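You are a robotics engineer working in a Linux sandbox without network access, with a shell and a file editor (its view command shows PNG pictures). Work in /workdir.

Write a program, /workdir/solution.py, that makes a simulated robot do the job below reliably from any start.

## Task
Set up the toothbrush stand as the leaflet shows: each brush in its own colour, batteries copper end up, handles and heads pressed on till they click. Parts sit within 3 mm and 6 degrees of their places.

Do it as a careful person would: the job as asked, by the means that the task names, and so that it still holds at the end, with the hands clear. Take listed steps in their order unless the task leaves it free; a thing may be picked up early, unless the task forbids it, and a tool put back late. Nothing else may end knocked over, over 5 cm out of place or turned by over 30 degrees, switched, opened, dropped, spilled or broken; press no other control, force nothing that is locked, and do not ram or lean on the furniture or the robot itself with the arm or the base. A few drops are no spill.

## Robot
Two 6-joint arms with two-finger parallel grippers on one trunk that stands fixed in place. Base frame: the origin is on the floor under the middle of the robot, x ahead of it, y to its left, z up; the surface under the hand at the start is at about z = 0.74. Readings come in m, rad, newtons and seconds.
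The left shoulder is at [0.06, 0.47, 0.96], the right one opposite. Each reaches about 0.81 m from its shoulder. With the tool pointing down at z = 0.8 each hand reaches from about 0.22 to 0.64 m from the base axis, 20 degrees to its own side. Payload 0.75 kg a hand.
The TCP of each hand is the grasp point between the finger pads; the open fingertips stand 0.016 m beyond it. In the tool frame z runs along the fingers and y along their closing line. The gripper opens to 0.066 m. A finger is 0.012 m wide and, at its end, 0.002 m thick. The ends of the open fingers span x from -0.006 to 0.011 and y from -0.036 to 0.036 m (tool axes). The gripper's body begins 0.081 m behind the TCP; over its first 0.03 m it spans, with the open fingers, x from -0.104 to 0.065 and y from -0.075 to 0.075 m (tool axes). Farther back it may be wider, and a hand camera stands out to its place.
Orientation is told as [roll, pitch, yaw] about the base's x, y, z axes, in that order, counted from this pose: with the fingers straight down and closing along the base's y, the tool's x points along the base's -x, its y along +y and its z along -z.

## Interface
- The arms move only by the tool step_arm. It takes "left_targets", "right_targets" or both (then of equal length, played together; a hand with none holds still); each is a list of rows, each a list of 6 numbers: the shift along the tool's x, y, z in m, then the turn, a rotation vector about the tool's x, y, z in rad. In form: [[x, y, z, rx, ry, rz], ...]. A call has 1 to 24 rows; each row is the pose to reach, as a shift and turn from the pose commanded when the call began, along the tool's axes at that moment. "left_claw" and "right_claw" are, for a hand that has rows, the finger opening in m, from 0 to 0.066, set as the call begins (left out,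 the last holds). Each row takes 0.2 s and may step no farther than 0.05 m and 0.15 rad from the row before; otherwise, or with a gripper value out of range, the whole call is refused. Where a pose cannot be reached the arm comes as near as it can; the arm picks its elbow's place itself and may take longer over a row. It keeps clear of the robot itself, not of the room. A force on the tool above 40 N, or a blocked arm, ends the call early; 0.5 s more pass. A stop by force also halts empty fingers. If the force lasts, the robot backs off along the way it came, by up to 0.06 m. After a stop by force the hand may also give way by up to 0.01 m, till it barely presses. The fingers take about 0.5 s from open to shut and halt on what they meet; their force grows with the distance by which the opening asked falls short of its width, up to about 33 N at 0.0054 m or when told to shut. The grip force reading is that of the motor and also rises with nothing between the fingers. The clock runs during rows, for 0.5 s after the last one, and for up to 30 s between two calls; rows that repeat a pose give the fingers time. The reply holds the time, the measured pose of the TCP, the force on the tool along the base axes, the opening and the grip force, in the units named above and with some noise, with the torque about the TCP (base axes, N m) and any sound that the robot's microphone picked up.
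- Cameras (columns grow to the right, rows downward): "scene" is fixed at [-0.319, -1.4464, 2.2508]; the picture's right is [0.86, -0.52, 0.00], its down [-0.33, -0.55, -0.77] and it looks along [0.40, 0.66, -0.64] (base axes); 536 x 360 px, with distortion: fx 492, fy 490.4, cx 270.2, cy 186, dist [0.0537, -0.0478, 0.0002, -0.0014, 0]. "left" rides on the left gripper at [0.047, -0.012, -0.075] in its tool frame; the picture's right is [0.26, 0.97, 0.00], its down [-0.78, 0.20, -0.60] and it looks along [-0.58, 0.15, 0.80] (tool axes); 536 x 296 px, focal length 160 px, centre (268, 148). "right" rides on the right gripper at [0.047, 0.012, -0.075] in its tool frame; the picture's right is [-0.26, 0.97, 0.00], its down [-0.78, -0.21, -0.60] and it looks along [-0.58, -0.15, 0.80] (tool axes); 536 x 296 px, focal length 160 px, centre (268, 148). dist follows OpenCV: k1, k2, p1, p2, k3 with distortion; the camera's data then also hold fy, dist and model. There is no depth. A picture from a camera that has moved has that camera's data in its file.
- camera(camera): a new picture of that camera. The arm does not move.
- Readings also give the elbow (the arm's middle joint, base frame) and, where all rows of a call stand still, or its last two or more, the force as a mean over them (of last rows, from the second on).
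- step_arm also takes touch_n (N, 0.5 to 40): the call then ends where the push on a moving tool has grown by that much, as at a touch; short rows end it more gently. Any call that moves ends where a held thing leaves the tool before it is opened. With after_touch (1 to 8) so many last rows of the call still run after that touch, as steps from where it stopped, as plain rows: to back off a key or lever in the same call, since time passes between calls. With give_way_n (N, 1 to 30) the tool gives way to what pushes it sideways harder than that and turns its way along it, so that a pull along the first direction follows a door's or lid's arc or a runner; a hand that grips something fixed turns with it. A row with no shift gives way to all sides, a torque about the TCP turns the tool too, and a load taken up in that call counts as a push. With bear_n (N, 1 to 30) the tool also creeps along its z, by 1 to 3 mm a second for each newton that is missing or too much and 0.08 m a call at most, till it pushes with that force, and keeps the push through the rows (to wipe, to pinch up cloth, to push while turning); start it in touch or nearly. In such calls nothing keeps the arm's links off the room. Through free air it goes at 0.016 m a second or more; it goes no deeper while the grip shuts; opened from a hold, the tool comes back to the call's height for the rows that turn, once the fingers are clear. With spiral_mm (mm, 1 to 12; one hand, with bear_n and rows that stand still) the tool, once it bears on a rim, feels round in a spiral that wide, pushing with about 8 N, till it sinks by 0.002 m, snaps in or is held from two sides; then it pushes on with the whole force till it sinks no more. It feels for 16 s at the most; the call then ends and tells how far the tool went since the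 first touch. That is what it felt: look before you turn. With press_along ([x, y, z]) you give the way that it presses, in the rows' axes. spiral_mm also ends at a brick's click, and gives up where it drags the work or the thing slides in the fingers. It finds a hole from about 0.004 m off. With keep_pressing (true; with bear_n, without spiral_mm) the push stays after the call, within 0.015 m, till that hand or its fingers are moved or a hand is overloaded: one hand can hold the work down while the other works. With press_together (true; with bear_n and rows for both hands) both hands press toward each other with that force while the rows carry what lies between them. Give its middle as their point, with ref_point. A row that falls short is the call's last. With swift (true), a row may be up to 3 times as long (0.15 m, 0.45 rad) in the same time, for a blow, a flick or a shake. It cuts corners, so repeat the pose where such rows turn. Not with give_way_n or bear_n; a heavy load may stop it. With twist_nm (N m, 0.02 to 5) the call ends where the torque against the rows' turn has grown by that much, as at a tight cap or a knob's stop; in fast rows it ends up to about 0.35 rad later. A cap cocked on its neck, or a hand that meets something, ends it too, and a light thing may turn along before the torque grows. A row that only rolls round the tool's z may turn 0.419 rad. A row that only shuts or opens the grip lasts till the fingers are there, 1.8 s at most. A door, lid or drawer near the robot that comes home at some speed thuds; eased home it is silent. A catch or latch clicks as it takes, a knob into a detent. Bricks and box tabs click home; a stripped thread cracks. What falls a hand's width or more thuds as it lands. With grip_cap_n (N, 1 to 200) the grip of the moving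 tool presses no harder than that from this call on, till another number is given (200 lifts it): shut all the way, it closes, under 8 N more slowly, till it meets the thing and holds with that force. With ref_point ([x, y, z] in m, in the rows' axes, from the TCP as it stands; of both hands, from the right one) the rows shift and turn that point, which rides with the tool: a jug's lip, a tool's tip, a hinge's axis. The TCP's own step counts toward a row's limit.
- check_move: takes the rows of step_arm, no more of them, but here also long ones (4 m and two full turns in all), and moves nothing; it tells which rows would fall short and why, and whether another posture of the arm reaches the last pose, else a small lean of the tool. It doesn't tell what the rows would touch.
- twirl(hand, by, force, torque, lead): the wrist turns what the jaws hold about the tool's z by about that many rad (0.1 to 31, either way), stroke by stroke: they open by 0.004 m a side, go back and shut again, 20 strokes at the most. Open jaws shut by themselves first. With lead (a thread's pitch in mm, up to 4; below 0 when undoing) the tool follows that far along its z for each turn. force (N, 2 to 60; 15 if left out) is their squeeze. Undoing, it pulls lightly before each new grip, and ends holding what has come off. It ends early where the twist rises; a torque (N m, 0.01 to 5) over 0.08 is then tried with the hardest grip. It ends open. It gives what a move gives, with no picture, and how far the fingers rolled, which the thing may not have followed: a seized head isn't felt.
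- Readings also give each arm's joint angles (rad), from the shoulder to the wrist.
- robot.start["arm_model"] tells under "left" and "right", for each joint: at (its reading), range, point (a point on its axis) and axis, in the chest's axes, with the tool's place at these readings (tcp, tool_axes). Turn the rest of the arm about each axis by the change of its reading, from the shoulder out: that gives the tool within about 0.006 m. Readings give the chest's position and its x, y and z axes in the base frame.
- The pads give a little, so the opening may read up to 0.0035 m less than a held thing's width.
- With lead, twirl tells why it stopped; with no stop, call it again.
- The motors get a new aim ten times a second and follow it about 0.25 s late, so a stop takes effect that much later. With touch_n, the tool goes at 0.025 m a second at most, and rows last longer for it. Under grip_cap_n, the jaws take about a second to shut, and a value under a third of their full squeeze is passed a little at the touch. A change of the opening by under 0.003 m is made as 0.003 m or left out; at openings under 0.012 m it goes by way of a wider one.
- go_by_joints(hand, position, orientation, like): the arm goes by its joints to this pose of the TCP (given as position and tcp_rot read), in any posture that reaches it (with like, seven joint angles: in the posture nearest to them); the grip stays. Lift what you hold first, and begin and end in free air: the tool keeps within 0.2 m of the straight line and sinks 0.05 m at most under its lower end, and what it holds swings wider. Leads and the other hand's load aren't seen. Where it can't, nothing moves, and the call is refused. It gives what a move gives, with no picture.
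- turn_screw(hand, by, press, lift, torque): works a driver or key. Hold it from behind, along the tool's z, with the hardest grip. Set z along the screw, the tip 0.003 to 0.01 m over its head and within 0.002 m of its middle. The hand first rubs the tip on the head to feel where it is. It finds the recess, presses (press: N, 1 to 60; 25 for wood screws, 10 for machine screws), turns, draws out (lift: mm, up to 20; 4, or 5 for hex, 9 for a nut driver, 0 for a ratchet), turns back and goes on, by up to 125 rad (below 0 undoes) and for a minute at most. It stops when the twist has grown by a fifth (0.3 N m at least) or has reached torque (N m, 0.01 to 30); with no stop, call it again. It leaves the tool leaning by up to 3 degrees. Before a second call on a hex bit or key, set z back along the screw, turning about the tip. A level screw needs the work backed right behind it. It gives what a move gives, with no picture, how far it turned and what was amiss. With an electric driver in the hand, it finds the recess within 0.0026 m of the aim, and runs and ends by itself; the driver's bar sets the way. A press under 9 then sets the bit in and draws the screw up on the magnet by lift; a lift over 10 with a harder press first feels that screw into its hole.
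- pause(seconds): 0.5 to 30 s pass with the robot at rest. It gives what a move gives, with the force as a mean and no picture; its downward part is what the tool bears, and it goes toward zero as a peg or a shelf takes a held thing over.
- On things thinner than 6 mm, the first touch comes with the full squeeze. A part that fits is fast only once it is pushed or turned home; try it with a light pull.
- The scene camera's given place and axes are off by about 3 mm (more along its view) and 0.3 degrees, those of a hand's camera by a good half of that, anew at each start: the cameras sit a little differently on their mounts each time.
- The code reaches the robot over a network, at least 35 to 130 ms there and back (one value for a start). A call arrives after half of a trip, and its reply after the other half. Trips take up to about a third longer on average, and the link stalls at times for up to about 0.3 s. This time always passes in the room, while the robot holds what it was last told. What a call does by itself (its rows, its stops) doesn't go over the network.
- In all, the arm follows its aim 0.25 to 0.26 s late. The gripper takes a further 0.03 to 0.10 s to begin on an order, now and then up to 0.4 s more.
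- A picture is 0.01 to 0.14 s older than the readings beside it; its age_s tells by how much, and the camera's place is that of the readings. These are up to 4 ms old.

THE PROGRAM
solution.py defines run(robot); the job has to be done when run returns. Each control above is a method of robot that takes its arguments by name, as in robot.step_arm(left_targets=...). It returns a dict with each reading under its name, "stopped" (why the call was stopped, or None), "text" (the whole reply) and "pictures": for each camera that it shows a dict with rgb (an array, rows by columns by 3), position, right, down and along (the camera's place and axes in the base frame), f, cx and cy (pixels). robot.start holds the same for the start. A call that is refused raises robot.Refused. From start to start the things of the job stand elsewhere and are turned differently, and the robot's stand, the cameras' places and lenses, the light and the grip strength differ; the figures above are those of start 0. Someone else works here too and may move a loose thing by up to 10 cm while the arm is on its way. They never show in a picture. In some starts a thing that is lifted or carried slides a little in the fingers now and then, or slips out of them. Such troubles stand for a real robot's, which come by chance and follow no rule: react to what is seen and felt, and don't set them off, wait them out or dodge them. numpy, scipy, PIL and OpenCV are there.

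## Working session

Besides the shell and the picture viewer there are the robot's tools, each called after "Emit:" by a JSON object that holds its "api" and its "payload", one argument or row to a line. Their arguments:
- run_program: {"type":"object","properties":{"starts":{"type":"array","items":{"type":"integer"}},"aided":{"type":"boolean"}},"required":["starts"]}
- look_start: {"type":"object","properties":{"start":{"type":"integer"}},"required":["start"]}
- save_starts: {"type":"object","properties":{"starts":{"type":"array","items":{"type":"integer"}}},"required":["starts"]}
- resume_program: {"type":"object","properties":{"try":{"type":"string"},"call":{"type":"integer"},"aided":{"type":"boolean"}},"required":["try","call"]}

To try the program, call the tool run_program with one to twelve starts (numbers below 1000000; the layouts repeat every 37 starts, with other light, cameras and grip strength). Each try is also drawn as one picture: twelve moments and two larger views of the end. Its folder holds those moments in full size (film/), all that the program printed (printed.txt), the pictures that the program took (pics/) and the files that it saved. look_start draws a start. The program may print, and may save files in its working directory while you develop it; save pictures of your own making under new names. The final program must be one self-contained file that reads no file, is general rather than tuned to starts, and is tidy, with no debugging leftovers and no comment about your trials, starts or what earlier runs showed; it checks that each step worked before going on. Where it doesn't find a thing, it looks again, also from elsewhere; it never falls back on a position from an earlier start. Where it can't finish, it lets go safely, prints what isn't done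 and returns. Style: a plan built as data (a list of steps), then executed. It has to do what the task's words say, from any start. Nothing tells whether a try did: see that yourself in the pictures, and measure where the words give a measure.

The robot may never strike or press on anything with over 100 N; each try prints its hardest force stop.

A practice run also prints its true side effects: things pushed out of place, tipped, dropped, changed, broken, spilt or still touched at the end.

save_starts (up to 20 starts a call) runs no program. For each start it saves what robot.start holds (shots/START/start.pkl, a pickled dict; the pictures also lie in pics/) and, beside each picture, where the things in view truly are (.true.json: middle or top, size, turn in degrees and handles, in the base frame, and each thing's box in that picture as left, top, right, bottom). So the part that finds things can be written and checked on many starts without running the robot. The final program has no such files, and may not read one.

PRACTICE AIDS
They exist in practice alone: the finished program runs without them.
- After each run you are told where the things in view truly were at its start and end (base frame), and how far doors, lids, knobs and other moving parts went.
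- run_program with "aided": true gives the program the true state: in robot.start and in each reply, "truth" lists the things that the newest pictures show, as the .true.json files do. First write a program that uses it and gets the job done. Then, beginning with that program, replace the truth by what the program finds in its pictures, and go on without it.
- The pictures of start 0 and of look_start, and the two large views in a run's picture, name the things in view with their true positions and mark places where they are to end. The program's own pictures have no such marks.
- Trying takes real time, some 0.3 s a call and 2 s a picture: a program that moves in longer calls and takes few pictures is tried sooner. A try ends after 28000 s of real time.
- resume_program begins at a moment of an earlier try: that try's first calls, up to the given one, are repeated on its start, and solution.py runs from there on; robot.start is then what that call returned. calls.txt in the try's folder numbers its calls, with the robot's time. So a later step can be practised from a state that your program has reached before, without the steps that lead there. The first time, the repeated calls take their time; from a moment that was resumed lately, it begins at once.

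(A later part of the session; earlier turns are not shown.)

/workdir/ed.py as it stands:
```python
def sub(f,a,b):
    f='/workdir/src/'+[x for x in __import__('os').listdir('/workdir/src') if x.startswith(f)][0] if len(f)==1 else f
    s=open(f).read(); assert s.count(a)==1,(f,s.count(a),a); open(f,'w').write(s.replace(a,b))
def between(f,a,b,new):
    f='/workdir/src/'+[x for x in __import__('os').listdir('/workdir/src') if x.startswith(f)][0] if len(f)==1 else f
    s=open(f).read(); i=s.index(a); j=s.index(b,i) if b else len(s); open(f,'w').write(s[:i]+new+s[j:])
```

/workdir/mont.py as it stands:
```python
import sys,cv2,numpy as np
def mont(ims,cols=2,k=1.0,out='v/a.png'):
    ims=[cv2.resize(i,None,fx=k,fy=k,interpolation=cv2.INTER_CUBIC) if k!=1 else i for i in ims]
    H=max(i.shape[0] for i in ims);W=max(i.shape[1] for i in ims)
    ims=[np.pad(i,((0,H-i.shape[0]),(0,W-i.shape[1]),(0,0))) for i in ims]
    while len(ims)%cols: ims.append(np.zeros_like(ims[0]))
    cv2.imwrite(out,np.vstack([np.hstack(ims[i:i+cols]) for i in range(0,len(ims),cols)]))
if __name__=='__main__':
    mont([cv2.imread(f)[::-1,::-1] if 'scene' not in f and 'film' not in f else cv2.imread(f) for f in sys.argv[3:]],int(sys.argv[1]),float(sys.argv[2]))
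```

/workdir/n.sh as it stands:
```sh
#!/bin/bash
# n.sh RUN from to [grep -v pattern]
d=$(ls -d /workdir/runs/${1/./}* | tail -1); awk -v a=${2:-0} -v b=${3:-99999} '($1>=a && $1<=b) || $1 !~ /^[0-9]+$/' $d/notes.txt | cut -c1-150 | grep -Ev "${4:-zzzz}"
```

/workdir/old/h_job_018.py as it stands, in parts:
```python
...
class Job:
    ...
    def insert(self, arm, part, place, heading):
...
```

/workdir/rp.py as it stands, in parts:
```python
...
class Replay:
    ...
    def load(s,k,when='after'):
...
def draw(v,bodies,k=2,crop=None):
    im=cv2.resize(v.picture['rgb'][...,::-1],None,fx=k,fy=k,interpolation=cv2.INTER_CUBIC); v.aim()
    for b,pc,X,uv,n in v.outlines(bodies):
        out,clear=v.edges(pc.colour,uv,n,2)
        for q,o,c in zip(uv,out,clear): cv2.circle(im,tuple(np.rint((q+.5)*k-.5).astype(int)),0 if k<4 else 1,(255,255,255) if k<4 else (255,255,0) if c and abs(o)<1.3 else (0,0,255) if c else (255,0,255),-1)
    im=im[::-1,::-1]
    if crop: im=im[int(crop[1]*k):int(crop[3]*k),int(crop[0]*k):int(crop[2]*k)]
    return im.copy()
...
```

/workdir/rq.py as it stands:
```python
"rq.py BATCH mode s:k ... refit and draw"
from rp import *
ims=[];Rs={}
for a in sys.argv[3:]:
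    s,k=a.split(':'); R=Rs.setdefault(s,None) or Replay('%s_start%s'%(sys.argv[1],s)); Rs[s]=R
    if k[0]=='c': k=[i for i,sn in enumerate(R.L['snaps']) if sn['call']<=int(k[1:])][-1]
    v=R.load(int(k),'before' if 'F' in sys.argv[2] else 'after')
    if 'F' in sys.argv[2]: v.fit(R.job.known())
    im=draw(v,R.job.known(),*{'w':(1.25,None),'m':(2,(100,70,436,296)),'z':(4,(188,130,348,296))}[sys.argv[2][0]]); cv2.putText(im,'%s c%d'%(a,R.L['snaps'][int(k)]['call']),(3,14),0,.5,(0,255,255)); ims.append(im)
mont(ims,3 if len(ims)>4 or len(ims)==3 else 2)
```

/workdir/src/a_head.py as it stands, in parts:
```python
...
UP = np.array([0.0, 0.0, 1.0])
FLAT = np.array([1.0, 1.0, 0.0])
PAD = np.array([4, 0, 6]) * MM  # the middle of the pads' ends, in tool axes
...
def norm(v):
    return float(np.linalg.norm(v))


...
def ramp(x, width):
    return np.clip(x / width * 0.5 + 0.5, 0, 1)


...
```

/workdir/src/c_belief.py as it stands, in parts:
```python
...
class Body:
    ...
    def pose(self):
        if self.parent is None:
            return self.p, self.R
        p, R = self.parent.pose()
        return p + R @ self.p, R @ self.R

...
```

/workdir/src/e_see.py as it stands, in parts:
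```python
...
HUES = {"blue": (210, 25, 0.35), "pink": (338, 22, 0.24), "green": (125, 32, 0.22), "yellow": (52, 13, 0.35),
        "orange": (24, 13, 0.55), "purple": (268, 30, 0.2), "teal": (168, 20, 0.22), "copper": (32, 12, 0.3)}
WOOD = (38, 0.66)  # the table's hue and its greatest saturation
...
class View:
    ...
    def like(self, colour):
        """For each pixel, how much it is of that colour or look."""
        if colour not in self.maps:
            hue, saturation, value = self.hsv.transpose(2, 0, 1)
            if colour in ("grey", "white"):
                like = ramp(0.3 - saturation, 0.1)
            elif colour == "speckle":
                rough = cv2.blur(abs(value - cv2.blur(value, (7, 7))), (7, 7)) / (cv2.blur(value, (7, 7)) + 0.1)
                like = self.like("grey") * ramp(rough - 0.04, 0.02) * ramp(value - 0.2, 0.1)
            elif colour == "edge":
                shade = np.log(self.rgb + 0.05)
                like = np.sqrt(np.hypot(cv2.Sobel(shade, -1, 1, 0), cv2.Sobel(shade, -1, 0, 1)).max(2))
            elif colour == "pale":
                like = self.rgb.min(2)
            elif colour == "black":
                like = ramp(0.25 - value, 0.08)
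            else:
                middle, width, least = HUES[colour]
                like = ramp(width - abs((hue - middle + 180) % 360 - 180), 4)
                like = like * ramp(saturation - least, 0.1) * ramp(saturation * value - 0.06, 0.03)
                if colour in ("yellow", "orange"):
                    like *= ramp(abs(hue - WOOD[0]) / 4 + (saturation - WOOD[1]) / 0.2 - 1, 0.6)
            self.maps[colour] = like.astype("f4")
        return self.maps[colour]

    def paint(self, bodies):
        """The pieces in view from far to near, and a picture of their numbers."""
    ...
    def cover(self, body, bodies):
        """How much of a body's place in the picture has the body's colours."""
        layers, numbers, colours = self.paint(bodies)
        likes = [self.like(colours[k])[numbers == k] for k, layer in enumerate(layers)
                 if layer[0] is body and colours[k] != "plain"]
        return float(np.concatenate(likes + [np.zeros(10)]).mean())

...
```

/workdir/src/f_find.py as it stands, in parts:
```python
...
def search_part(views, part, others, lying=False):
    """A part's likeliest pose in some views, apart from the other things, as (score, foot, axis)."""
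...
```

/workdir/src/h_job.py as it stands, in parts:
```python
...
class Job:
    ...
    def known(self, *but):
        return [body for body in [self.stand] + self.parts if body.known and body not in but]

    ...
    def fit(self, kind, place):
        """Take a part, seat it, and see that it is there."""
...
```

View /workdir/v/a.png

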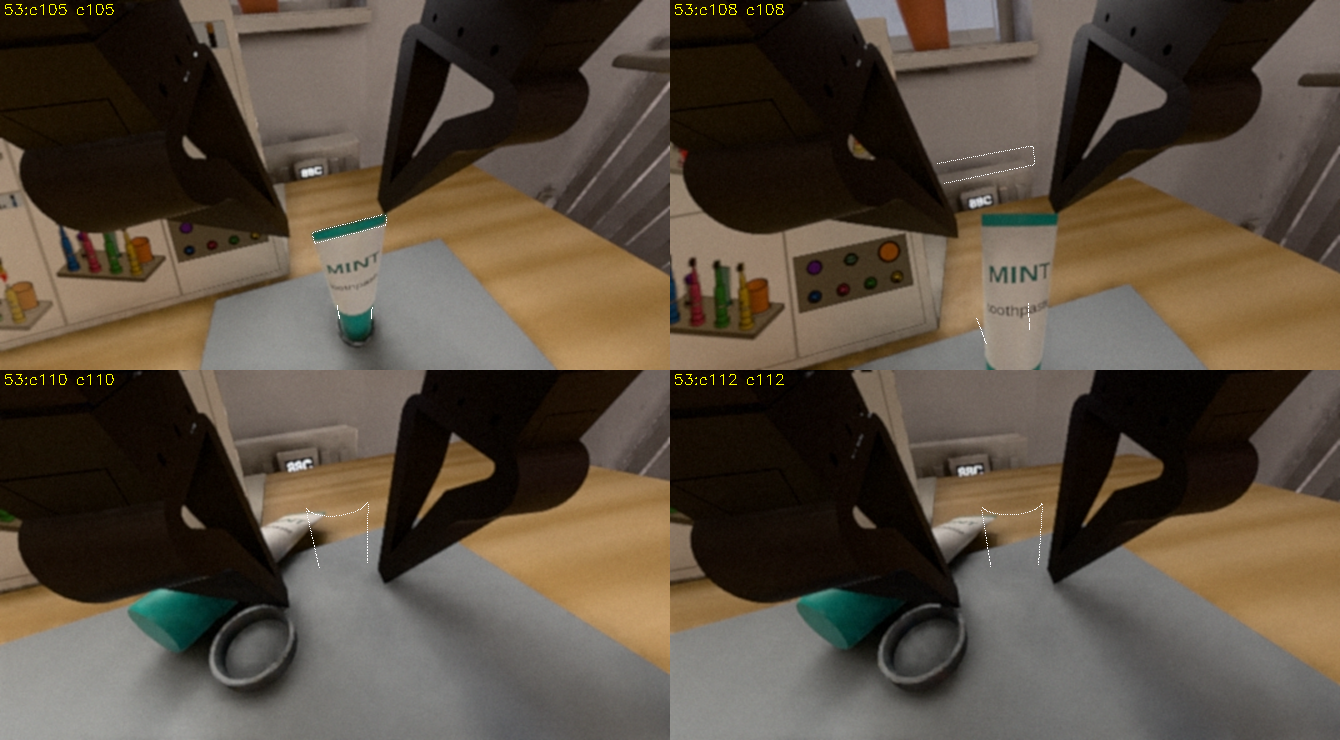

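```bash
cd /workdir; cat > y4.py <<'EOF'
"first-look error of the hover: y4.py BATCH.."
from rp import *
import collections
out=collections.defaultdict(list)
for d in sorted(sum([glob.glob('/workdir/runs/%s*'%b) for b in sys.argv[1:]],[])):
    R=Replay(d.split('/')[-1]); L=R.L; job=R.job
    al=[job.stand]+job.parts+[a.camera for a in job.arms.values()]
    def setst(st):
        for a in job.arms.values(): a.q,a.errors,a.gap,a.gain=st['arms'][a.side]; a.held=None
        for b,(p,Rr,par,kn,m,sh) in zip(al,st['bodies']):
            b.p,b.R,b.known=p,Rr,kn; b.parent=None if par is None else job.arms[par] if isinstance(par,str) else al[par]
    calls={sn['call']:sn for sn in L['snaps']}; prev=''
    for n in L['notes']:
        w=n.split()+['']*3
        if w[1]=='expect' and prev in('grip','stroke') and float(w[-5])>.33:
            sn=calls[int(w[0])]; arm=job.arms[sn['side']]; name=' '.join(w[2:-5]); r=[]
            for st in sn['before'],sn['after']:
                setst(st); b=min([b for b in al if b.name==name and b.known],key=lambda b:norm(b.pose()[0]-arm.pose()[0])); p,Rr=arm.pose()
                r.append(p+Rr@PAD-b.pose()[0]-UP*b.height)
            out[b.kind].append((r[1]*1e3,r[0]*1e3,d[-11:]))
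        if w[1] in('grip','stroke','expect'): prev=w[1]
for k,v in out.items():
    A=np.array([x[0] for x in v]); B=np.array([x[1] for x in v])
    print(k,len(v),'before z',np.percentile(B[:,2],[0,50,100]).round(0),'after z',np.percentile(A[:,2],[0,5,50,100]).round(0),'side',np.percentile(np.hypot(*A[:,:2].T),[50,95,100]).round(0) if k!='stand' else '',v[A[:,2].argmin()][2])
EOF
python3 y4.py 022 023 024;  ./n.sh 024_start57 325 425 'snap|held|expect' | cut -c1-90 | head -64
```

```text
stand 149 before z [54. 71. 79.] after z [53. 62. 70. 78.] side  023_start31
beaker 36 before z [17. 24. 42.] after z [18. 19. 26. 45.] side [3. 6. 7.] 024_start45
timer 36 before z [10. 26. 43.] after z [10. 20. 27. 47.] side [2. 4. 4.] 023_start35
tube 41 before z [11. 16. 29.] after z [ 7. 11. 16. 30.] side [ 6.  9. 12.] 023_start36
cup 140 before z [10. 26. 42.] after z [ 9. 12. 27. 46.] side [ 2.  6. 13.] 022_start25
battery 116 before z [22. 27. 41.] after z [21. 24. 28. 43.] side [2. 5. 6.] 023_start32
handle 105 before z [15. 26. 31.] after z [14. 18. 27. 34.] side [3. 5. 8.] 024_start63
head 104 before z [23. 28. 33.] after z [23. 25. 29. 34.] side [2. 4. 7.] 024_start55
327 slip 0.53467894 0.0 0
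331 slip 0.61197346 0.0 0
331 hover [-0.5, 0.8, 42.5] 0.483
332 down [2.7, 0.2, 29.5] [1.0, -0.7, 0.0]
334 push 1 [3.2, -1.6, 11.5] [-3.8, 5.9, 9.8] 
338 slip 0.5369648 0.0 0
342 slip 0.6034123 0.0 0
342 hover [-1.8, 0.3, 41.6] 0.559
343 down [0.4, 1.1, 31.0] [-0.4, 1.4, 0.0]
345 push 1 [1.8, -1.5, 11.2] [-2.7, 5.6, 11.2] 
349 slip 0.55169797 -0.5 0
353 slip 0.62787414 0.0 0
353 hover [-0.1, -0.4, 44.1] 0.45
354 down [-0.0, -3.9, 39.0] [-0.7, -1.4, 0.0]
356 slip 0.62654305 -0.5 0
356 hover [-1.5, -3.5, 42.6] 0.449
357 down [1.7, 0.3, 31.6] [1.6, 0.6, 0.0]
359 push 1 [2.9, -2.0, 11.0] [-0.2, -0.3, 12.0] 
363 slip 0.53709567 -0.5 0
367 slip 0.63667655 -0.5 0
367 hover [-0.7, 0.5, 42.5] 0.531
368 down [-0.5, -2.8, 38.5] [-1.7, 0.7, 0.0]
370 slip 0.5726774 -1.5 0
370 hover [-0.6, -3.6, 44.1] 0.421
371 down [1.9, -3.5, 31.8] [0.8, -1.8, 0.0]
373 push 1 [4.3, -6.0, 13.5] [0.0, 1.7, 14.0] 
377 slip 0.48378855 -1.5 2
381 slip 0.5225792 -2.0 2
381 hover [-1.5, 1.6, 42.3] 0.488
382 down [1.6, 0.6, 32.2] [0.6, 2.0, 0.0]
384 push 1 [1.8, -1.5, 13.1] [-1.8, 3.9, 10.4] 
388 slip 0.4646109 -2.0 1
392 slip 0.523632 -2.0 2
392 hover [-0.3, -0.4, 44.0] 0.433
393 down [-0.4, -3.9, 40.5] [-1.9, -1.1, 0.0]
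395 slip 0.52209395 -2.5 1
395 hover [-1.1, -4.6, 43.8] 0.49
396 down [3.7, -0.7, 32.1] [2.3, -0.5, 0.0]
398 push 1 [5.4, -3.8, 13.7] [0.0, -0.6, 12.1] 
402 slip 0.41674352 -2.5 2
406 slip 0.446171 -2.5 4
406 hover [-2.5, 1.6, 41.9] 0.54
407 down [-0.8, 1.3, 32.3] [-1.4, 2.0, 0.0]
409 push 1 [1.5, -1.6, 13.7] [2.5, -0.4, 10.4] 
411 TROUBLE the battery does not go in
414 slip 0.571148 -2.0 2
420 grip battery [0.4, -15.0, -60.0, 10.0]
422 TROUBLE the battery is not where it was
```

```bash
cd /workdir; ./n.sh 024_start57 300 322 'snap|slip' | cut -c1-90; ./n.sh 024_start57 420 432 | cut -c1-110; ./n.sh 024_start64 318 348 'snap|slip' | cut -c1-90; python3 rq.py 024 m 57:c310 57:c313 57:c422 64:c328 64:c331 64:c466
```

```text
301 push 1 [1.3, -1.4, 11.5] [-4.7, 10.7, 7.1] 
305 held [12.0, -0.1, 48.9] 11.8 0.483
309 held [12.0, -0.1, 49.0] 11.9 0.491
309 hover [1.3, -1.5, 44.6] 0.491
310 down [0.4, 0.8, 29.9] [0.426, 0.556, 0.0]
312 push 1 [1.8, -1.3, 11.6] [-2.7, 7.3, 8.7] 
316 held [11.8, -0.1, 49.0] 11.7 0.516
320 held [11.8, -0.0, 49.1] 11.7 0.457
320 hover [0.4, -1.4, 44.8] 0.457
321 down [-1.1, -0.4, 31.2] [-0.975, -0.173, 0.0]
420 grip battery [0.4, -15.0, -60.0, 10.0]
422    snap 124 poor: battery 0.32/117
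422 expect battery 0.323 0.706
422 TROUBLE the battery is not where it was
428 located battery 0.17 [0.35, 0.297, 0.748] (np.float64(0.4626332918345818), array([0.5606852 , 0.56682478, 
430 located battery 0.24 [0.35, 0.297, 0.748] (np.float64(0.2797595307401573), array([0.36998915, 0.17563557, 
432 located battery 0.4 [0.738, 0.123, 0.748] (np.float64(0.26965425534475423), array([0.37299326, 0.17563557,
319 approach miss [-1.3, -1.8, -2.7]
321 approach miss [1.0, -1.2, 0.4]
322 gap 0.013 26.1
325 held [10.2, 0.2, 50.3] 9.6 0.828
328 held [10.5, 0.1, 50.4] 10.0 0.654
332 held [9.3, 0.2, 50.6] 8.4 0.667
332 hover [2.4, -1.5, 43.7] 0.667
333 down [0.8, -1.8, 36.7] [0.0, 0.0, 0.0]
335 held [10.4, 0.3, 49.1] 9.9 0.62
335 hover [1.2, 0.3, 47.5] 0.62
336 down [1.2, -2.4, 37.4] [-0.0, 0.0, 0.0]
338 held [17.4, -0.2, 46.4] 20.0 0.69
340 held [16.5, -0.2, 46.9] 18.2 0.484
344 held [15.3, 0.0, 47.0] 17.1 0.466
344 hover [0.7, 0.5, 44.5] 0.466
345 down [0.5, -0.3, 31.2] [0.426, 0.556, 0.0]
347 push 1 [2.0, -2.4, 10.7] [2.5, -1.6, 10.7] 
```

View /workdir/v/a.png

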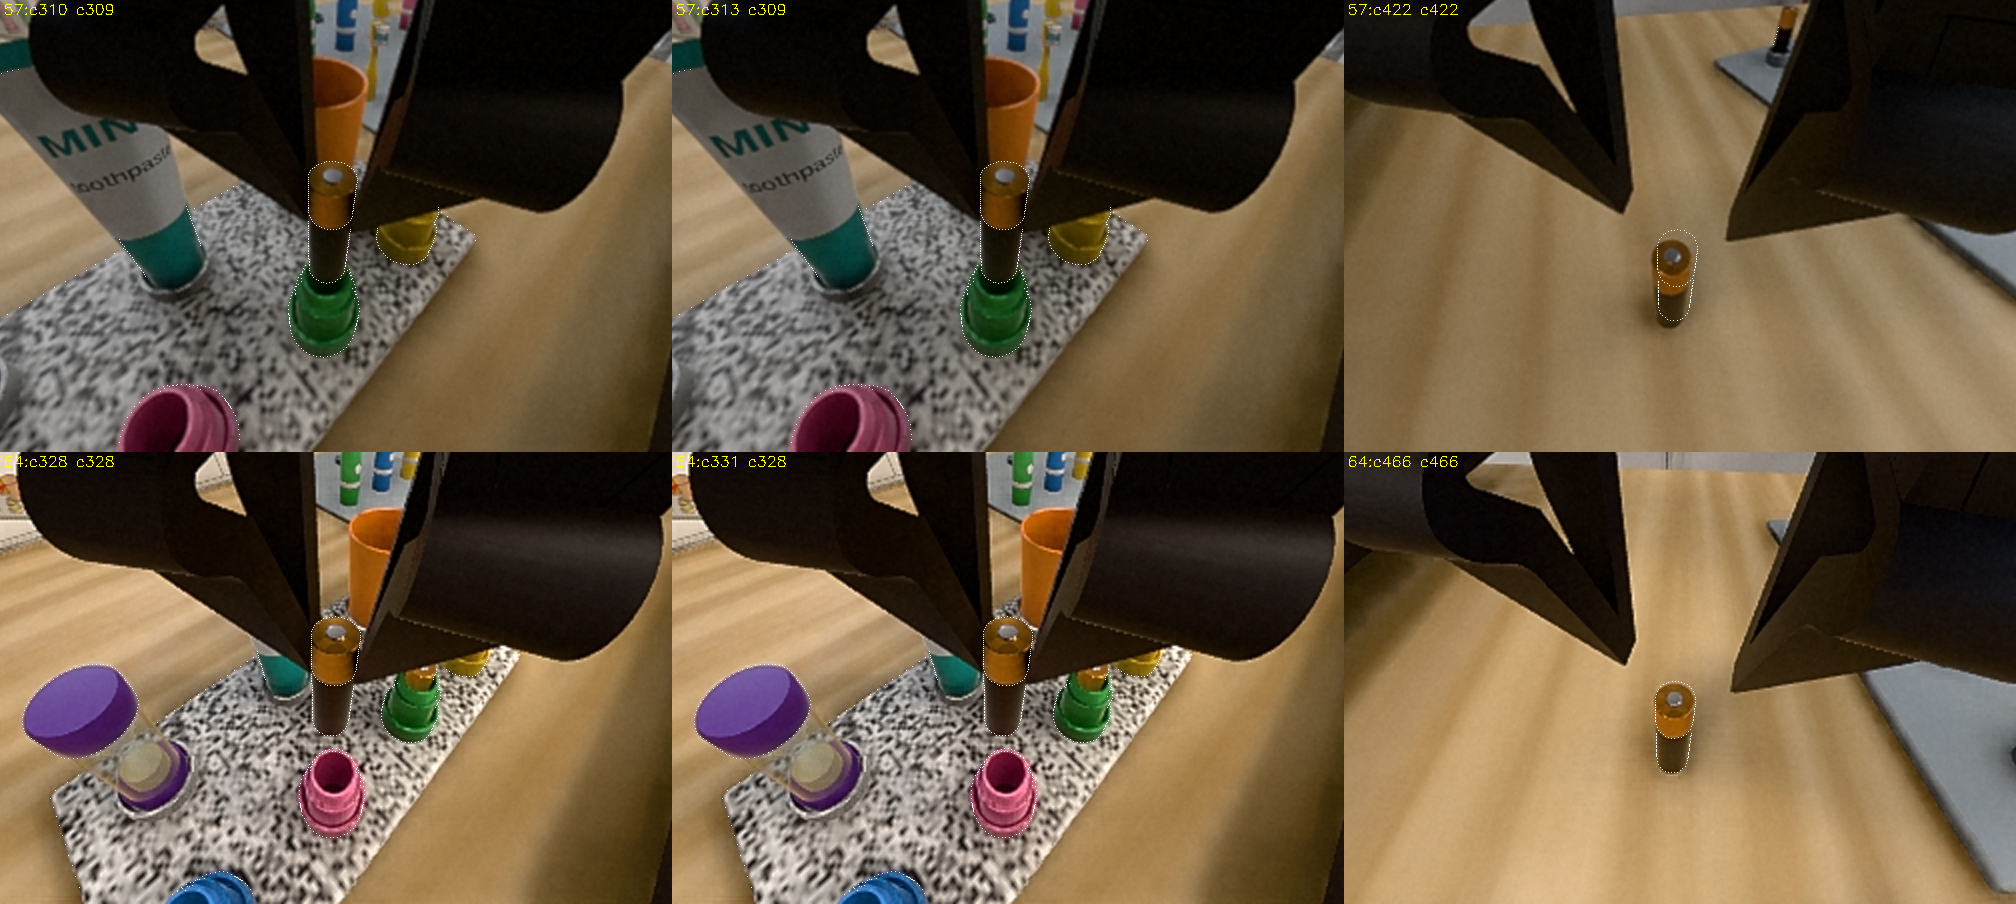

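```bash
cd /workdir; cat > y5.py <<'EOF'
"colour statistics of batteries and wood"
from rp import *
for d in sorted(glob.glob('/workdir/runs/024*')+glob.glob('/workdir/runs/023*')):
    R=Replay(d.split('/')[-1]); L=R.L; C=[];B=[];W=[];V=[]
    for k,sn in enumerate(L['snaps']):
        if sn['side']!='left' or 'after' not in sn or k%2: continue
        if not any(x[4]>.6 and x[5]>60 for x in sn['after']['bodies'][16:20]): continue
        v=R.load(k); layers,num,col=v.paint(R.job.known())
        for j,(b,pc,_,_) in enumerate(layers):
            if b is not None and b.kind=='battery' and b.match>.6 and b.shown>60:
                m=cv2.erode((num==j).astype('u1'),np.ones((3,3)))>0; (C if pc.colour=='copper' else B).append(v.hsv[m])
        h=v.hsv[num<0]; w=h[(abs(h[:,0]-38)<12)&(h[:,1]>.3)&(h[:,2]>.2)]; W.append(w[::20]); V.append(np.percentile(v.hsv[...,2],80))
    if not C: continue
    C,B,W=map(np.vstack,(C,B,W)); f=lambda x,q:np.percentile(x,q).round(2).tolist()
    print(d[-7:],'Cu h',f(C[:,0],[15,85]),'s',f(C[:,1],[15,30,50]),'| wood h',f(W[:,0],[5,95]),'s',f(W[:,1],[50,97]),'v',f(W[:,2],[5,50]),'| blk v',f(B[:,2],[50,90]),'V80',f(V,[0,100]))
EOF
python3 y5.py 2>&1 | sed 's/\([0-9]\.[0-9][0-9]\)[0-9]*/\1/g'
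```

```text
start29 Cu h [32.4, 38.36] s [0.41, 0.66, 0.82] | wood h [34.97, 38.83] s [0.39, 0.53] v [0.44, 0.64] | blk v [0.08, 0.29] V80 [0.58, 0.67]
start30 Cu h [34.25, 39.01] s [0.58, 0.76, 0.89] | wood h [34.6, 39.82] s [0.41, 0.63] v [0.36, 0.59] | blk v [0.08, 0.24] V80 [0.53, 0.65]
start31 Cu h [31.36, 36.91] s [0.41, 0.65, 0.8] | wood h [33.5, 37.5] s [0.39, 0.61] v [0.39, 0.67] | blk v [0.12, 0.3] V80 [0.64, 0.84]
start32 Cu h [32.68, 38.19] s [0.45, 0.7, 0.86] | wood h [34.17, 38.41] s [0.38, 0.58] v [0.42, 0.67] | blk v [0.07, 0.26] V80 [0.6, 0.69]
start33 Cu h [33.37, 38.4] s [0.49, 0.73, 0.85] | wood h [34.01, 38.13] s [0.41, 0.58] v [0.38, 0.57] | blk v [0.08, 0.29] V80 [0.54, 0.71]
start34 Cu h [31.65, 37.79] s [0.47, 0.71, 0.86] | wood h [33.1, 38.83] s [0.44, 0.57] v [0.39, 0.51] | blk v [0.07, 0.21] V80 [0.46, 0.58]
start35 Cu h [35.46, 39.16] s [0.56, 0.76, 0.86] | wood h [35.54, 39.27] s [0.4, 0.64] v [0.43, 0.65] | blk v [0.09, 0.23] V80 [0.63, 0.72]
start36 Cu h [32.76, 38.9] s [0.31, 0.59, 0.76] | wood h [34.6, 38.2] s [0.38, 0.53] v [0.41, 0.63] | blk v [0.07, 0.23] V80 [0.58, 0.68]
start37 Cu h [32.38, 39.3] s [0.32, 0.61, 0.79] | wood h [34.95, 39.79] s [0.41, 0.62] v [0.37, 0.6] | blk v [0.07, 0.25] V80 [0.56, 0.7]
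start51 Cu h [33.93, 38.63] s [0.51, 0.74, 0.86] | wood h [34.97, 38.88] s [0.38, 0.56] v [0.39, 0.69] | blk v [0.1, 0.29] V80 [0.74, 0.86]
start52 Cu h [34.14, 38.71] s [0.48, 0.71, 0.85] | wood h [35.61, 38.83] s [0.43, 0.56] v [0.44, 0.57] | blk v [0.07, 0.26] V80 [0.51, 0.68]
start54 Cu h [34.98, 39.43] s [0.45, 0.7, 0.85] | wood h [36.12, 39.76] s [0.39, 0.57] v [0.43, 0.65] | blk v [0.08, 0.2] V80 [0.58, 0.67]
start39 Cu h [33.15, 37.44] s [0.4, 0.59, 0.73] | wood h [34.41, 38.07] s [0.38, 0.49] v [0.52, 0.71] | blk v [0.15, 0.33] V80 [0.7, 0.79]
start42 Cu h [32.15, 38.02] s [0.46, 0.73, 0.88] | wood h [35.41, 39.91] s [0.52, 0.73] v [0.29, 0.41] | blk v [0.03, 0.18] V80 [0.38, 0.54]
start45 Cu h [33.33, 39.09] s [0.41, 0.69, 0.86] | wood h [35.65, 39.02] s [0.41, 0.68] v [0.33, 0.63] | blk v [0.07, 0.32] V80 [0.55, 0.73]
start46 Cu h [33.8, 39.34] s [0.46, 0.79, 0.91] | wood h [35.19, 40.17] s [0.42, 0.63] v [0.33, 0.51] | blk v [0.03, 0.14] V80 [0.38, 0.57]
start55 Cu h [35.59, 40.25] s [0.59, 0.82, 0.91] | wood h [35.64, 41.39] s [0.44, 0.69] v [0.34, 0.52] | blk v [0.07, 0.18] V80 [0.47, 0.6]
start56 Cu h [34.68, 38.9] s [0.55, 0.74, 0.86] | wood h [35.05, 39.62] s [0.41, 0.64] v [0.37, 0.6] | blk v [0.07, 0.18] V80 [0.56, 0.67]
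start57 Cu h [33.91, 38.48] s [0.48, 0.72, 0.85] | wood h [34.84, 38.44] s [0.38, 0.49] v [0.41, 0.63] | blk v [0.06, 0.2] V80 [0.58, 0.63]
start61 Cu h [31.71, 37.41] s [0.38, 0.71, 0.87] | wood h [33.9, 37.38] s [0.41, 0.57] v [0.42, 0.61] | blk v [0.08, 0.24] V80 [0.54, 0.77]
start63 Cu h [34.73, 38.89] s [0.49, 0.73, 0.85] | wood h [34.97, 37.59] s [0.38, 0.51] v [0.53, 0.74] | blk v [0.08, 0.28] V80 [0.64, 0.8]
start64 Cu h [34.17, 38.66] s [0.61, 0.8, 0.89] | wood h [35.13, 39.52] s [0.4, 0.63] v [0.37, 0.63] | blk v [0.11, 0.2] V80 [0.62, 0.73]
start65 Cu h [33.33, 38.59] s [0.45, 0.65, 0.82] | wood h [34.58, 39.45] s [0.39, 0.57] v [0.44, 0.68] | blk v [0.09, 0.27] V80 [0.54, 0.71]
```

```bash
cd /workdir; cat > y6.py <<'EOF'
"battery looks refitted"
from rp import *
import collections
out=collections.defaultdict(list)
for d in sorted(glob.glob('/workdir/runs/024*')+glob.glob('/workdir/runs/023*')[:6]):
    R=Replay(d.split('/')[-1]); L=R.L; idx={sn['call']:k for k,sn in enumerate(L['snaps'])}; prev=''; n_held=0
    for n in L['notes']:
        w=n.split()+['']*3
        if w[1]=='==': step=w[3]; n_held=0
        kind=None
        if w[1]=='expect' and w[2]=='battery': kind='approach' if prev=='grip' else 'inspect'
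        if w[1]=='held' and step=='battery':
            n_held+=1; kind='held' if n_held in(2,3) else None
        if kind:
            v=R.load(idx[int(w[0])],'before'); job=R.job; v.fit(job.known()); p=v.arm.pose()[0]
            b=min([b for b in job.parts if b.kind=='battery' and b.known],key=lambda b:norm((b.pose()[0]-p)*FLAT))
            if kind=='approach' and b.p[2]<.744: kind='wood'
            out[kind].append((b.match,v.cover(b,job.known())))
        if w[1] in('grip','expect'): prev=w[1]
for k,v in out.items(): print(k,len(v),np.percentile(v,[0,5,25,50],axis=0).round(2).T.tolist(),'bad',sum(c<=(0.2 if m>.33 else .6) for m,c in v))
for r,c in (('024_start57',428),('024_start64',472)):
    R=Replay(r); ks=[k for k,sn in enumerate(R.L['snaps']) if c-2<=sn['call']<=c+2]; vs=[R.load(k) for k in ks]; b=[b for b in R.job.parts if not b.known][0]
    print(r,[search_part(vs[:n],b,R.job.known())[:2] for n in (2,3)])
for r in ('024_start57','024_start64','024_start42','024_start39','022_start23'):
    R=Replay(r); c=[int(n.split()[0]) for n in R.L['notes'] if '== drag left' in n][0]; ks=[k for k,sn in enumerate(R.L['snaps']) if c-6<=sn['call']<=c and sn['side']=='left']; vs=list({R.L['snaps'][k]['call']:R.load(k) for k in ks}.values()); bs=[b for b in R.job.parts if b.kind=='battery']
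    print(r,len(vs),[round(search_part(vs,b,R.job.known(b))[0],2) for b in bs],round(search_part(vs,bs[0],R.job.known())[0],2))
EOF
python3 y6.py; python3 - <<'EOF'
import sys; sys.path.insert(0,'/workdir')
from ed import *
sub('e','"copper": (32, 12, 0.3)}','"copper": (34, 12, 0.45)}')
sub('e','''                like = ramp(width - abs((hue - middle + 180) % 360 - 180), 4)
                like = like * ramp(saturation - least, 0.1) * ramp(saturation * value - 0.06, 0.03)
''','''                like = ramp(width - abs((hue - middle + 180) % 360 - 180), 4) * ramp(saturation * value - 0.06, 0.03)
                like *= ramp(saturation - least, 0.35 if colour == "copper" else 0.1)
''')
EOF
python3 y6.py
```

```text
approach 65 [[0.48, 0.62, 0.79, 0.92], [0.52, 0.67, 0.74, 0.78]] bad 0
held 130 [[0.26, 0.34, 0.46, 0.54], [0.67, 0.74, 0.78, 0.82]] bad 0
inspect 66 [[0.14, 0.22, 0.54, 0.97], [0.47, 0.49, 0.56, 0.67]] bad 3
wood 2 [[0.3, 0.3, 0.3, 0.31], [0.69, 0.69, 0.71, 0.73]] bad 0
024_start57 [(np.float64(0.16640857737997305), array([0.35024691, 0.29708428, 0.748     ])), (np.float64(0.23514879660172897), array([0.35024691, 0.29708428, 0.748     ]))]
024_start64 [(np.float64(0.14321328743644385), array([0.39530864, 0.02947608, 0.748     ])), (np.float64(0.17778778018373434), array([0.35024691, 0.30309795, 0.748     ]))]
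024_start57 3 [np.float64(0.67), np.float64(0.15), np.float64(0.19), np.float64(0.67)] 0.15
024_start64 4 [np.float64(0.69), np.float64(0.65), np.float64(0.44), np.float64(0.3)] 0.14
024_start42 4 [np.float64(0.45), np.float64(0.76), np.float64(0.76), np.float64(0.67)] 0.21
024_start39 4 [np.float64(0.49), np.float64(0.61), np.float64(0.6), np.float64(0.5)] 0.12
022_start23 4 [np.float64(0.64), np.float64(0.66), np.float64(0.52), np.float64(0.52)] 0.14
approach 65 [[0.45, 0.57, 0.79, 0.92], [0.49, 0.58, 0.64, 0.7]] bad 0
held 130 [[0.23, 0.39, 0.53, 0.6], [0.61, 0.69, 0.76, 0.8]] bad 0
inspect 66 [[0.09, 0.42, 0.89, 0.95], [0.39, 0.43, 0.51, 0.57]] bad 3
wood 2 [[0.76, 0.77, 0.77, 0.79], [0.65, 0.66, 0.67, 0.69]] bad 0
024_start57 [(np.float64(0.290354868742709), array([ 0.75880658, -0.09681093,  0.748     ])), (np.float64(0.32434387828364525), array([0.35024691, 0.29708428, 0.748     ]))]
024_start64 [(np.float64(0.34783866139558645), array([ 0.75279835, -0.09079727,  0.748     ])), (np.float64(0.3163383397189054), array([0.35325103, 0.30009112, 0.748     ]))]
024_start57 3 [np.float64(0.62), np.float64(0.63), np.float64(0.59), np.float64(0.63)] 0.29
024_start64 4 [np.float64(0.64), np.float64(0.62), np.float64(0.67), np.float64(0.59)] 0.18
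024_start42 4 [np.float64(0.45), np.float64(0.68), np.float64(0.68), np.float64(0.66)] 0.14
024_start39 4 [np.float64(0.49), np.float64(0.53), np.float64(0.52), np.float64(0.5)] 0.17
022_start23 4 [np.float64(0.59), np.float64(0.56), np.float64(0.53), np.float64(0.55)] 0.27
```

```bash
cd /workdir; cat > y7.py <<'EOF'
"inspect looks refitted, all kinds"
from rp import *
import collections
out=collections.defaultdict(list); ims=[]
for d in sorted(glob.glob('/workdir/runs/02[234]*')):
    R=Replay(d.split('/')[-1]); L=R.L; idx={sn['call']:k for k,sn in enumerate(L['snaps'])}; prev=''; nth=0
    for n in L['notes']:
        w=n.split()+['']*3
        if w[1]=='expect' and prev in('push','expect') and 'stand' not in n:
            nth=0 if prev=='push' else nth+1; name=' '.join(w[2:-5]); kind=name.split()[-1]
            v=R.load(idx[int(w[0])],'before'); job=R.job; v.fit(job.known()); p=v.arm.pose()[0]
            b=[b for b in job.parts if b.name==name and b.parent is job.stand][-1] if kind!='battery' else max([b for b in job.parts if b.name==name and b.parent is job.stand],key=lambda b:b.p[1])
            out[kind,nth].append((b.match,v.cover(b,job.known())))
            if b.match<.4:
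                print(d[-11:],w[0],name,nth,np.round(out[kind,nth][-1],2),b.shown); im=draw(v,job.known(),4,(188,130,348,296)); ims.append(cv2.resize(im,None,fx=.6,fy=.6))
        if w[1] in('grip','expect','push'): prev=w[1]
for k,v in out.items(): print(k,len(v),np.percentile(v,[0,5,25,50],axis=0).round(2).T.tolist())
mont(ims[:8],4)
EOF
python3 y7.py
```

```text
022_start24 268 battery 1 [0.36 0.7 ] 22
023_start33 349 battery 0 [0.31 0.44] 31
023_start36 326 battery 0 [0.19 0.43] 30
023_start51 367 battery 0 [0.09 0.39] 30
024_start42 110 timer 0 [0.27 0.52] 120
024_start45 346 battery 0 [0.22 0.39] 30
('beaker', 0) 36 [[0.76, 0.77, 0.81, 0.84], [0.89, 0.9, 0.91, 0.93]]
('timer', 0) 36 [[0.27, 0.68, 0.91, 0.97], [0.52, 0.76, 0.85, 0.88]]
('tube', 0) 40 [[0.7, 0.81, 0.9, 0.95], [0.64, 0.74, 0.81, 0.83]]
('cup', 0) 140 [[0.6, 0.71, 0.82, 0.88], [0.83, 0.87, 0.94, 0.97]]
('battery', 0) 114 [[0.09, 0.51, 0.91, 0.99], [0.39, 0.45, 0.53, 0.58]]
('battery', 1) 11 [[0.36, 0.41, 0.5, 0.62], [0.44, 0.44, 0.6, 0.7]]
('timer', 1) 1 [[0.74, 0.74, 0.74, 0.74], [0.76, 0.76, 0.76, 0.76]]
```

View /workdir/v/a.png

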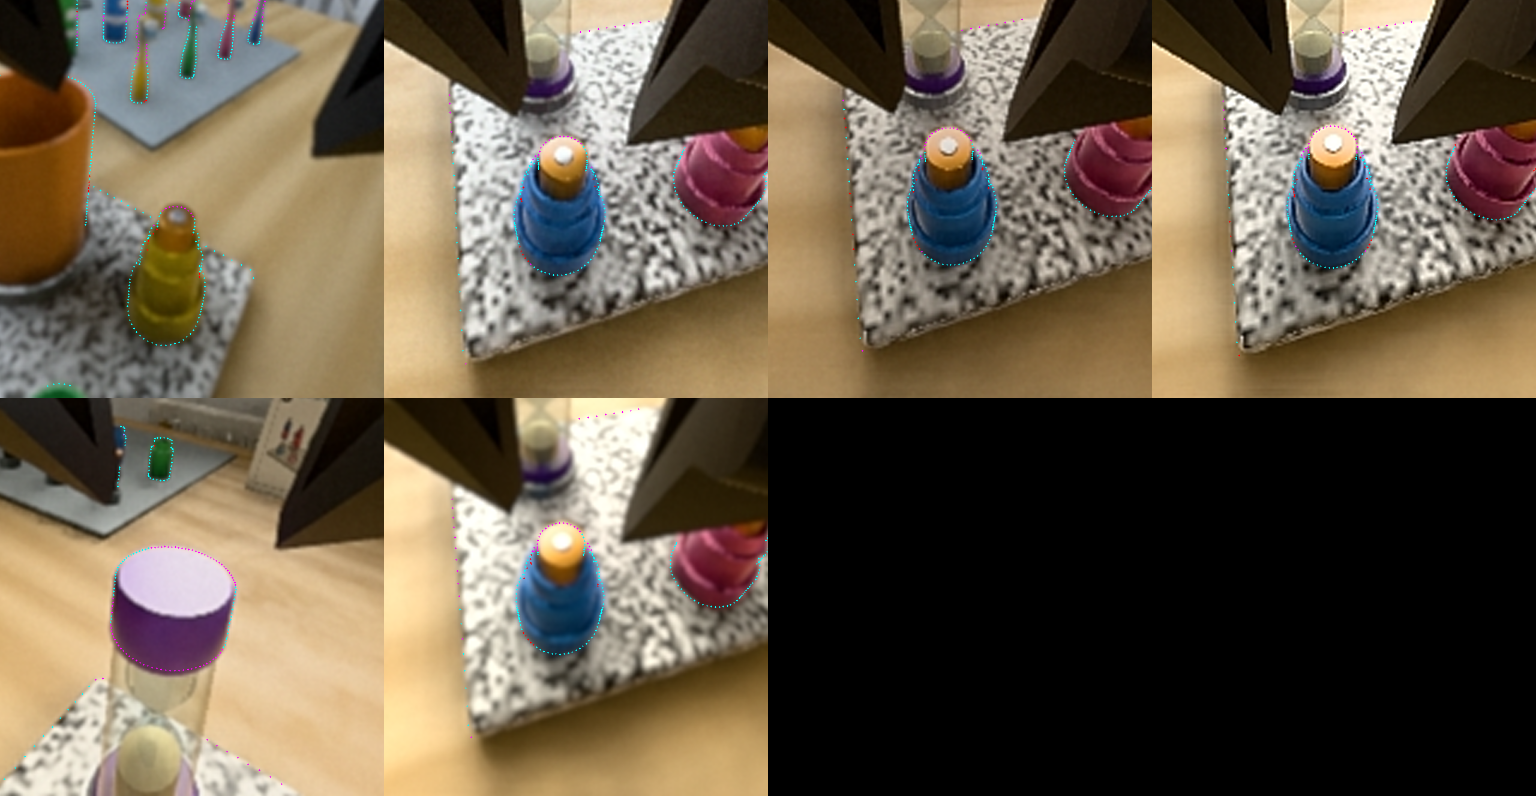

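```bash
cd /workdir; python3 - <<'EOF'
import glob,collections,numpy as np
out=collections.defaultdict(list)
for f in glob.glob('runs/02[0-4]*/notes.txt'):
    prev=''
    for n in open(f):
        w=n.split()+['']*3
        if w[1]=='expect' and prev in('grip','stroke'): out[w[-6]].append((float(w[-5]),float(w[-4])))
        if w[1] in('grip','stroke','expect'): prev=w[1]
for k,v in out.items(): print(k,len(v),sorted(v)[:9])
EOF
./n.sh 024_start65 108 190 'snap|slip|approach' | cut -c1-80 | head -50; ./n.sh 024_start65 405 425 'snap' | cut -c1-120
```

```text
stand 196 [(0.0, 0.213), (0.0, 0.303), (0.0, 0.583), (0.0, 0.737), (0.002, 0.526), (0.01, 0.407), (0.722, 0.92), (0.723, 0.933), (0.744, 0.863)]
beaker 47 [(0.715, 0.927), (0.76, 0.953), (0.779, 0.949), (0.815, 0.949), (0.822, 0.938), (0.825, 0.975), (0.826, 0.951), (0.845, 0.952), (0.862, 0.975)]
timer 47 [(0.949, 0.974), (0.962, 0.949), (0.966, 0.938), (0.967, 0.953), (0.968, 0.934), (0.968, 0.954), (0.969, 0.943), (0.971, 0.955), (0.972, 0.945)]
tube 54 [(0.722, 0.856), (0.735, 0.788), (0.76, 0.809), (0.762, 0.815), (0.769, 0.811), (0.791, 0.834), (0.793, 0.848), (0.793, 0.855), (0.807, 0.846)]
cup 179 [(0.0, 0.0), (0.0, 0.0), (0.0, 0.0), (0.0, 0.0), (0.0, 0.0), (0.0, 0.0), (0.0, 0.0), (0.486, 0.9), (0.57, 0.726)]
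battery 152 [(0.065, 0.32), (0.284, 0.297), (0.297, 0.69), (0.323, 0.706), (0.482, 0.525), (0.512, 0.54), (0.524, 0.624), (0.54, 0.655), (0.549, 0.582)]
handle 133 [(0.546, 0.587), (0.628, 0.667), (0.71, 0.685), (0.745, 0.666), (0.758, 0.684), (0.762, 0.712), (0.767, 0.7), (0.774, 0.67), (0.776, 0.73)]
head 134 [(0.0, 0.0), (0.561, 0.313), (0.684, 0.421), (0.706, 0.379), (0.723, 0.443), (0.749, 0.413), (0.759, 0.509), (0.761, 0.539), (0.785, 0.524)]
109 push 3 [2.3, 1.3, -1.4] [-4.5, 9.2, 6.8] 
113 expect timer 0.978 0.888
113 placed timer [31.8, 90.0, 15.3] 0.978
113 == fit tube None
114 grip tube [8.9, 0.0, 0.0, 15.0]
117 expect tube 0.851 0.833
123 gap 0.03 23.7
126 held [16.3, 1.4, 54.8] 14.7 0.951
129 held [16.3, 1.5, 54.8] 14.7 0.716
133 held [16.5, 1.5, 54.7] 14.9 0.655
133 hover [0.5, 0.4, 14.8] 0.655
134 down [2.7, 5.4, 9.4] [0.0, 0.0, 0.0]
136 held [16.7, 1.6, 54.7] 15.0 0.606
136 hover [2.4, 5.3, 11.8] 0.606
137 down [2.0, 4.4, 9.3] [-0.0, 0.0, 0.0]
139 held [16.7, 1.6, 54.6] 15.0 0.576
139 hover [3.0, 6.0, 16.1] 0.576
140 down [4.0, 5.9, 9.6] [0.0, -0.0, 0.0]
143 held [16.8, 1.4, 54.6] 15.2 0.494
147 held [17.0, 1.5, 54.6] 15.4 0.55
147 hover [1.0, 1.7, 16.6] 0.55
148 down [1.8, 2.6, 8.8] [0.426, 0.556, 0.0]
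150 held [17.2, 1.6, 54.5] 15.6 0.492
150 hover [0.7, 4.2, 17.3] 0.492
151 down [1.2, 4.9, 9.4] [-0.975, -0.173, 0.0]
153 held [17.2, 1.6, 54.5] 15.6 0.54
153 hover [1.3, 6.4, 14.5] 0.54
154 down [2.8, 4.0, 9.5] [1.0, -0.7, 0.0]
157 held [17.2, 1.3, 54.5] 15.6 0.491
161 held [17.3, 1.3, 54.5] 15.7 0.428
161 hover [0.3, -0.4, 15.3] 0.428
162 down [0.9, 1.3, 6.7] [-0.4, 1.4, 0.0]
164 held [17.4, 1.4, 54.4] 15.8 0.514
164 hover [0.6, 1.3, 14.3] 0.514
165 down [1.5, 4.6, 9.4] [-0.7, -1.4, 0.0]
167 held [17.3, 1.4, 54.5] 15.7 0.587
167 hover [1.8, 5.8, 14.5] 0.587
168 down [3.9, 4.8, 9.5] [1.6, 0.6, 0.0]
171 held [17.3, 1.3, 54.5] 15.7 0.492
175 held [17.5, 1.3, 54.4] 15.9 0.421
175 hover [0.7, 1.3, 15.9] 0.421
176 down [0.3, 0.2, 1.3] [-1.7, 0.7, 0.0]
178 push 3 [0.255, -0.857, -0.315] [2.6, 6.5, -3.2] 
182 held [17.1, 1.2, 54.6] 15.5 0.529
186 held [17.2, 1.3, 54.5] 15.6 0.481
186 hover [0.7, 0.5, 15.2] 0.481
187 down [1.0, 0.1, 3.3] [0.8, -1.8, 0.0]
189 push 3 [1.0, 0.1, -0.1] [-3.1, -10.9, 6.1] 
  File "solution.py", line 1541, in run
    _run(spy)
407 expect stand 0.915 0.913
410 approach miss [3.7, 1.4, 1.4]
412 approach miss [-1.5, 1.8, -2.9]
414 STOP stopped in row 4 (right hand): the held thing left the tool; the commanded pose is now the measured one
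414 dragged 0.0 [6.2, 2.5, 1.6]
417 stand score 0.61
417 drag left [3.4, 3.6] 5.8
417 == fit handle blue
417 grip blue handle [4.1, 15.0, 15.0, 15.0]
419 expect blue handle 0.895 0.863
421 approach miss [-0.3, 1.3, -0.2]
423 approach miss [0.0, 1.2, -0.0]
424 gap 0.024 24.2
  File "solution.py", line 1541, in run
    _run(spy)
    ~~~~^^^^^
  File "solution.py", line 1464, in run
    CHECKPOINT(job, name, *details)  #D
    ~~~~~~~~~~^^^^^^^^^^^^^^^^^^^^^
  File "solution.py", line 1555, in CHECKPOINT
    job.travel(arm, s.p + s.R @ np.array([-0.038, -0.03, 0.26]), tool_axes(s.yaw() - np.pi / 2, 0), OPEN); arm.picture()
    ~~~~~~~~~~^^^^^^^^^^^^^^^^^^^^^^^^^^^^^^^^^^^^^^^^^^^^^^^^^^^^^^^^^^^^^^^^^^^^^^^^^^^^^^^^^^^^^^^^^^^
  File "solution.py", line 1074, in travel
    arm.follow(route(arm, p, R, self.known(arm.held)), None if arm.held else claw)
               ~~~~~^^^^^^^^^^^^^^^^^^^^^^^^^^^^^^^^^
  File "solution.py", line 897, in route
    raise Trouble("a pose is out of the %s arm's reach" % arm.side)
<run_path>.Trouble: a pose is out of the left arm's reach
```

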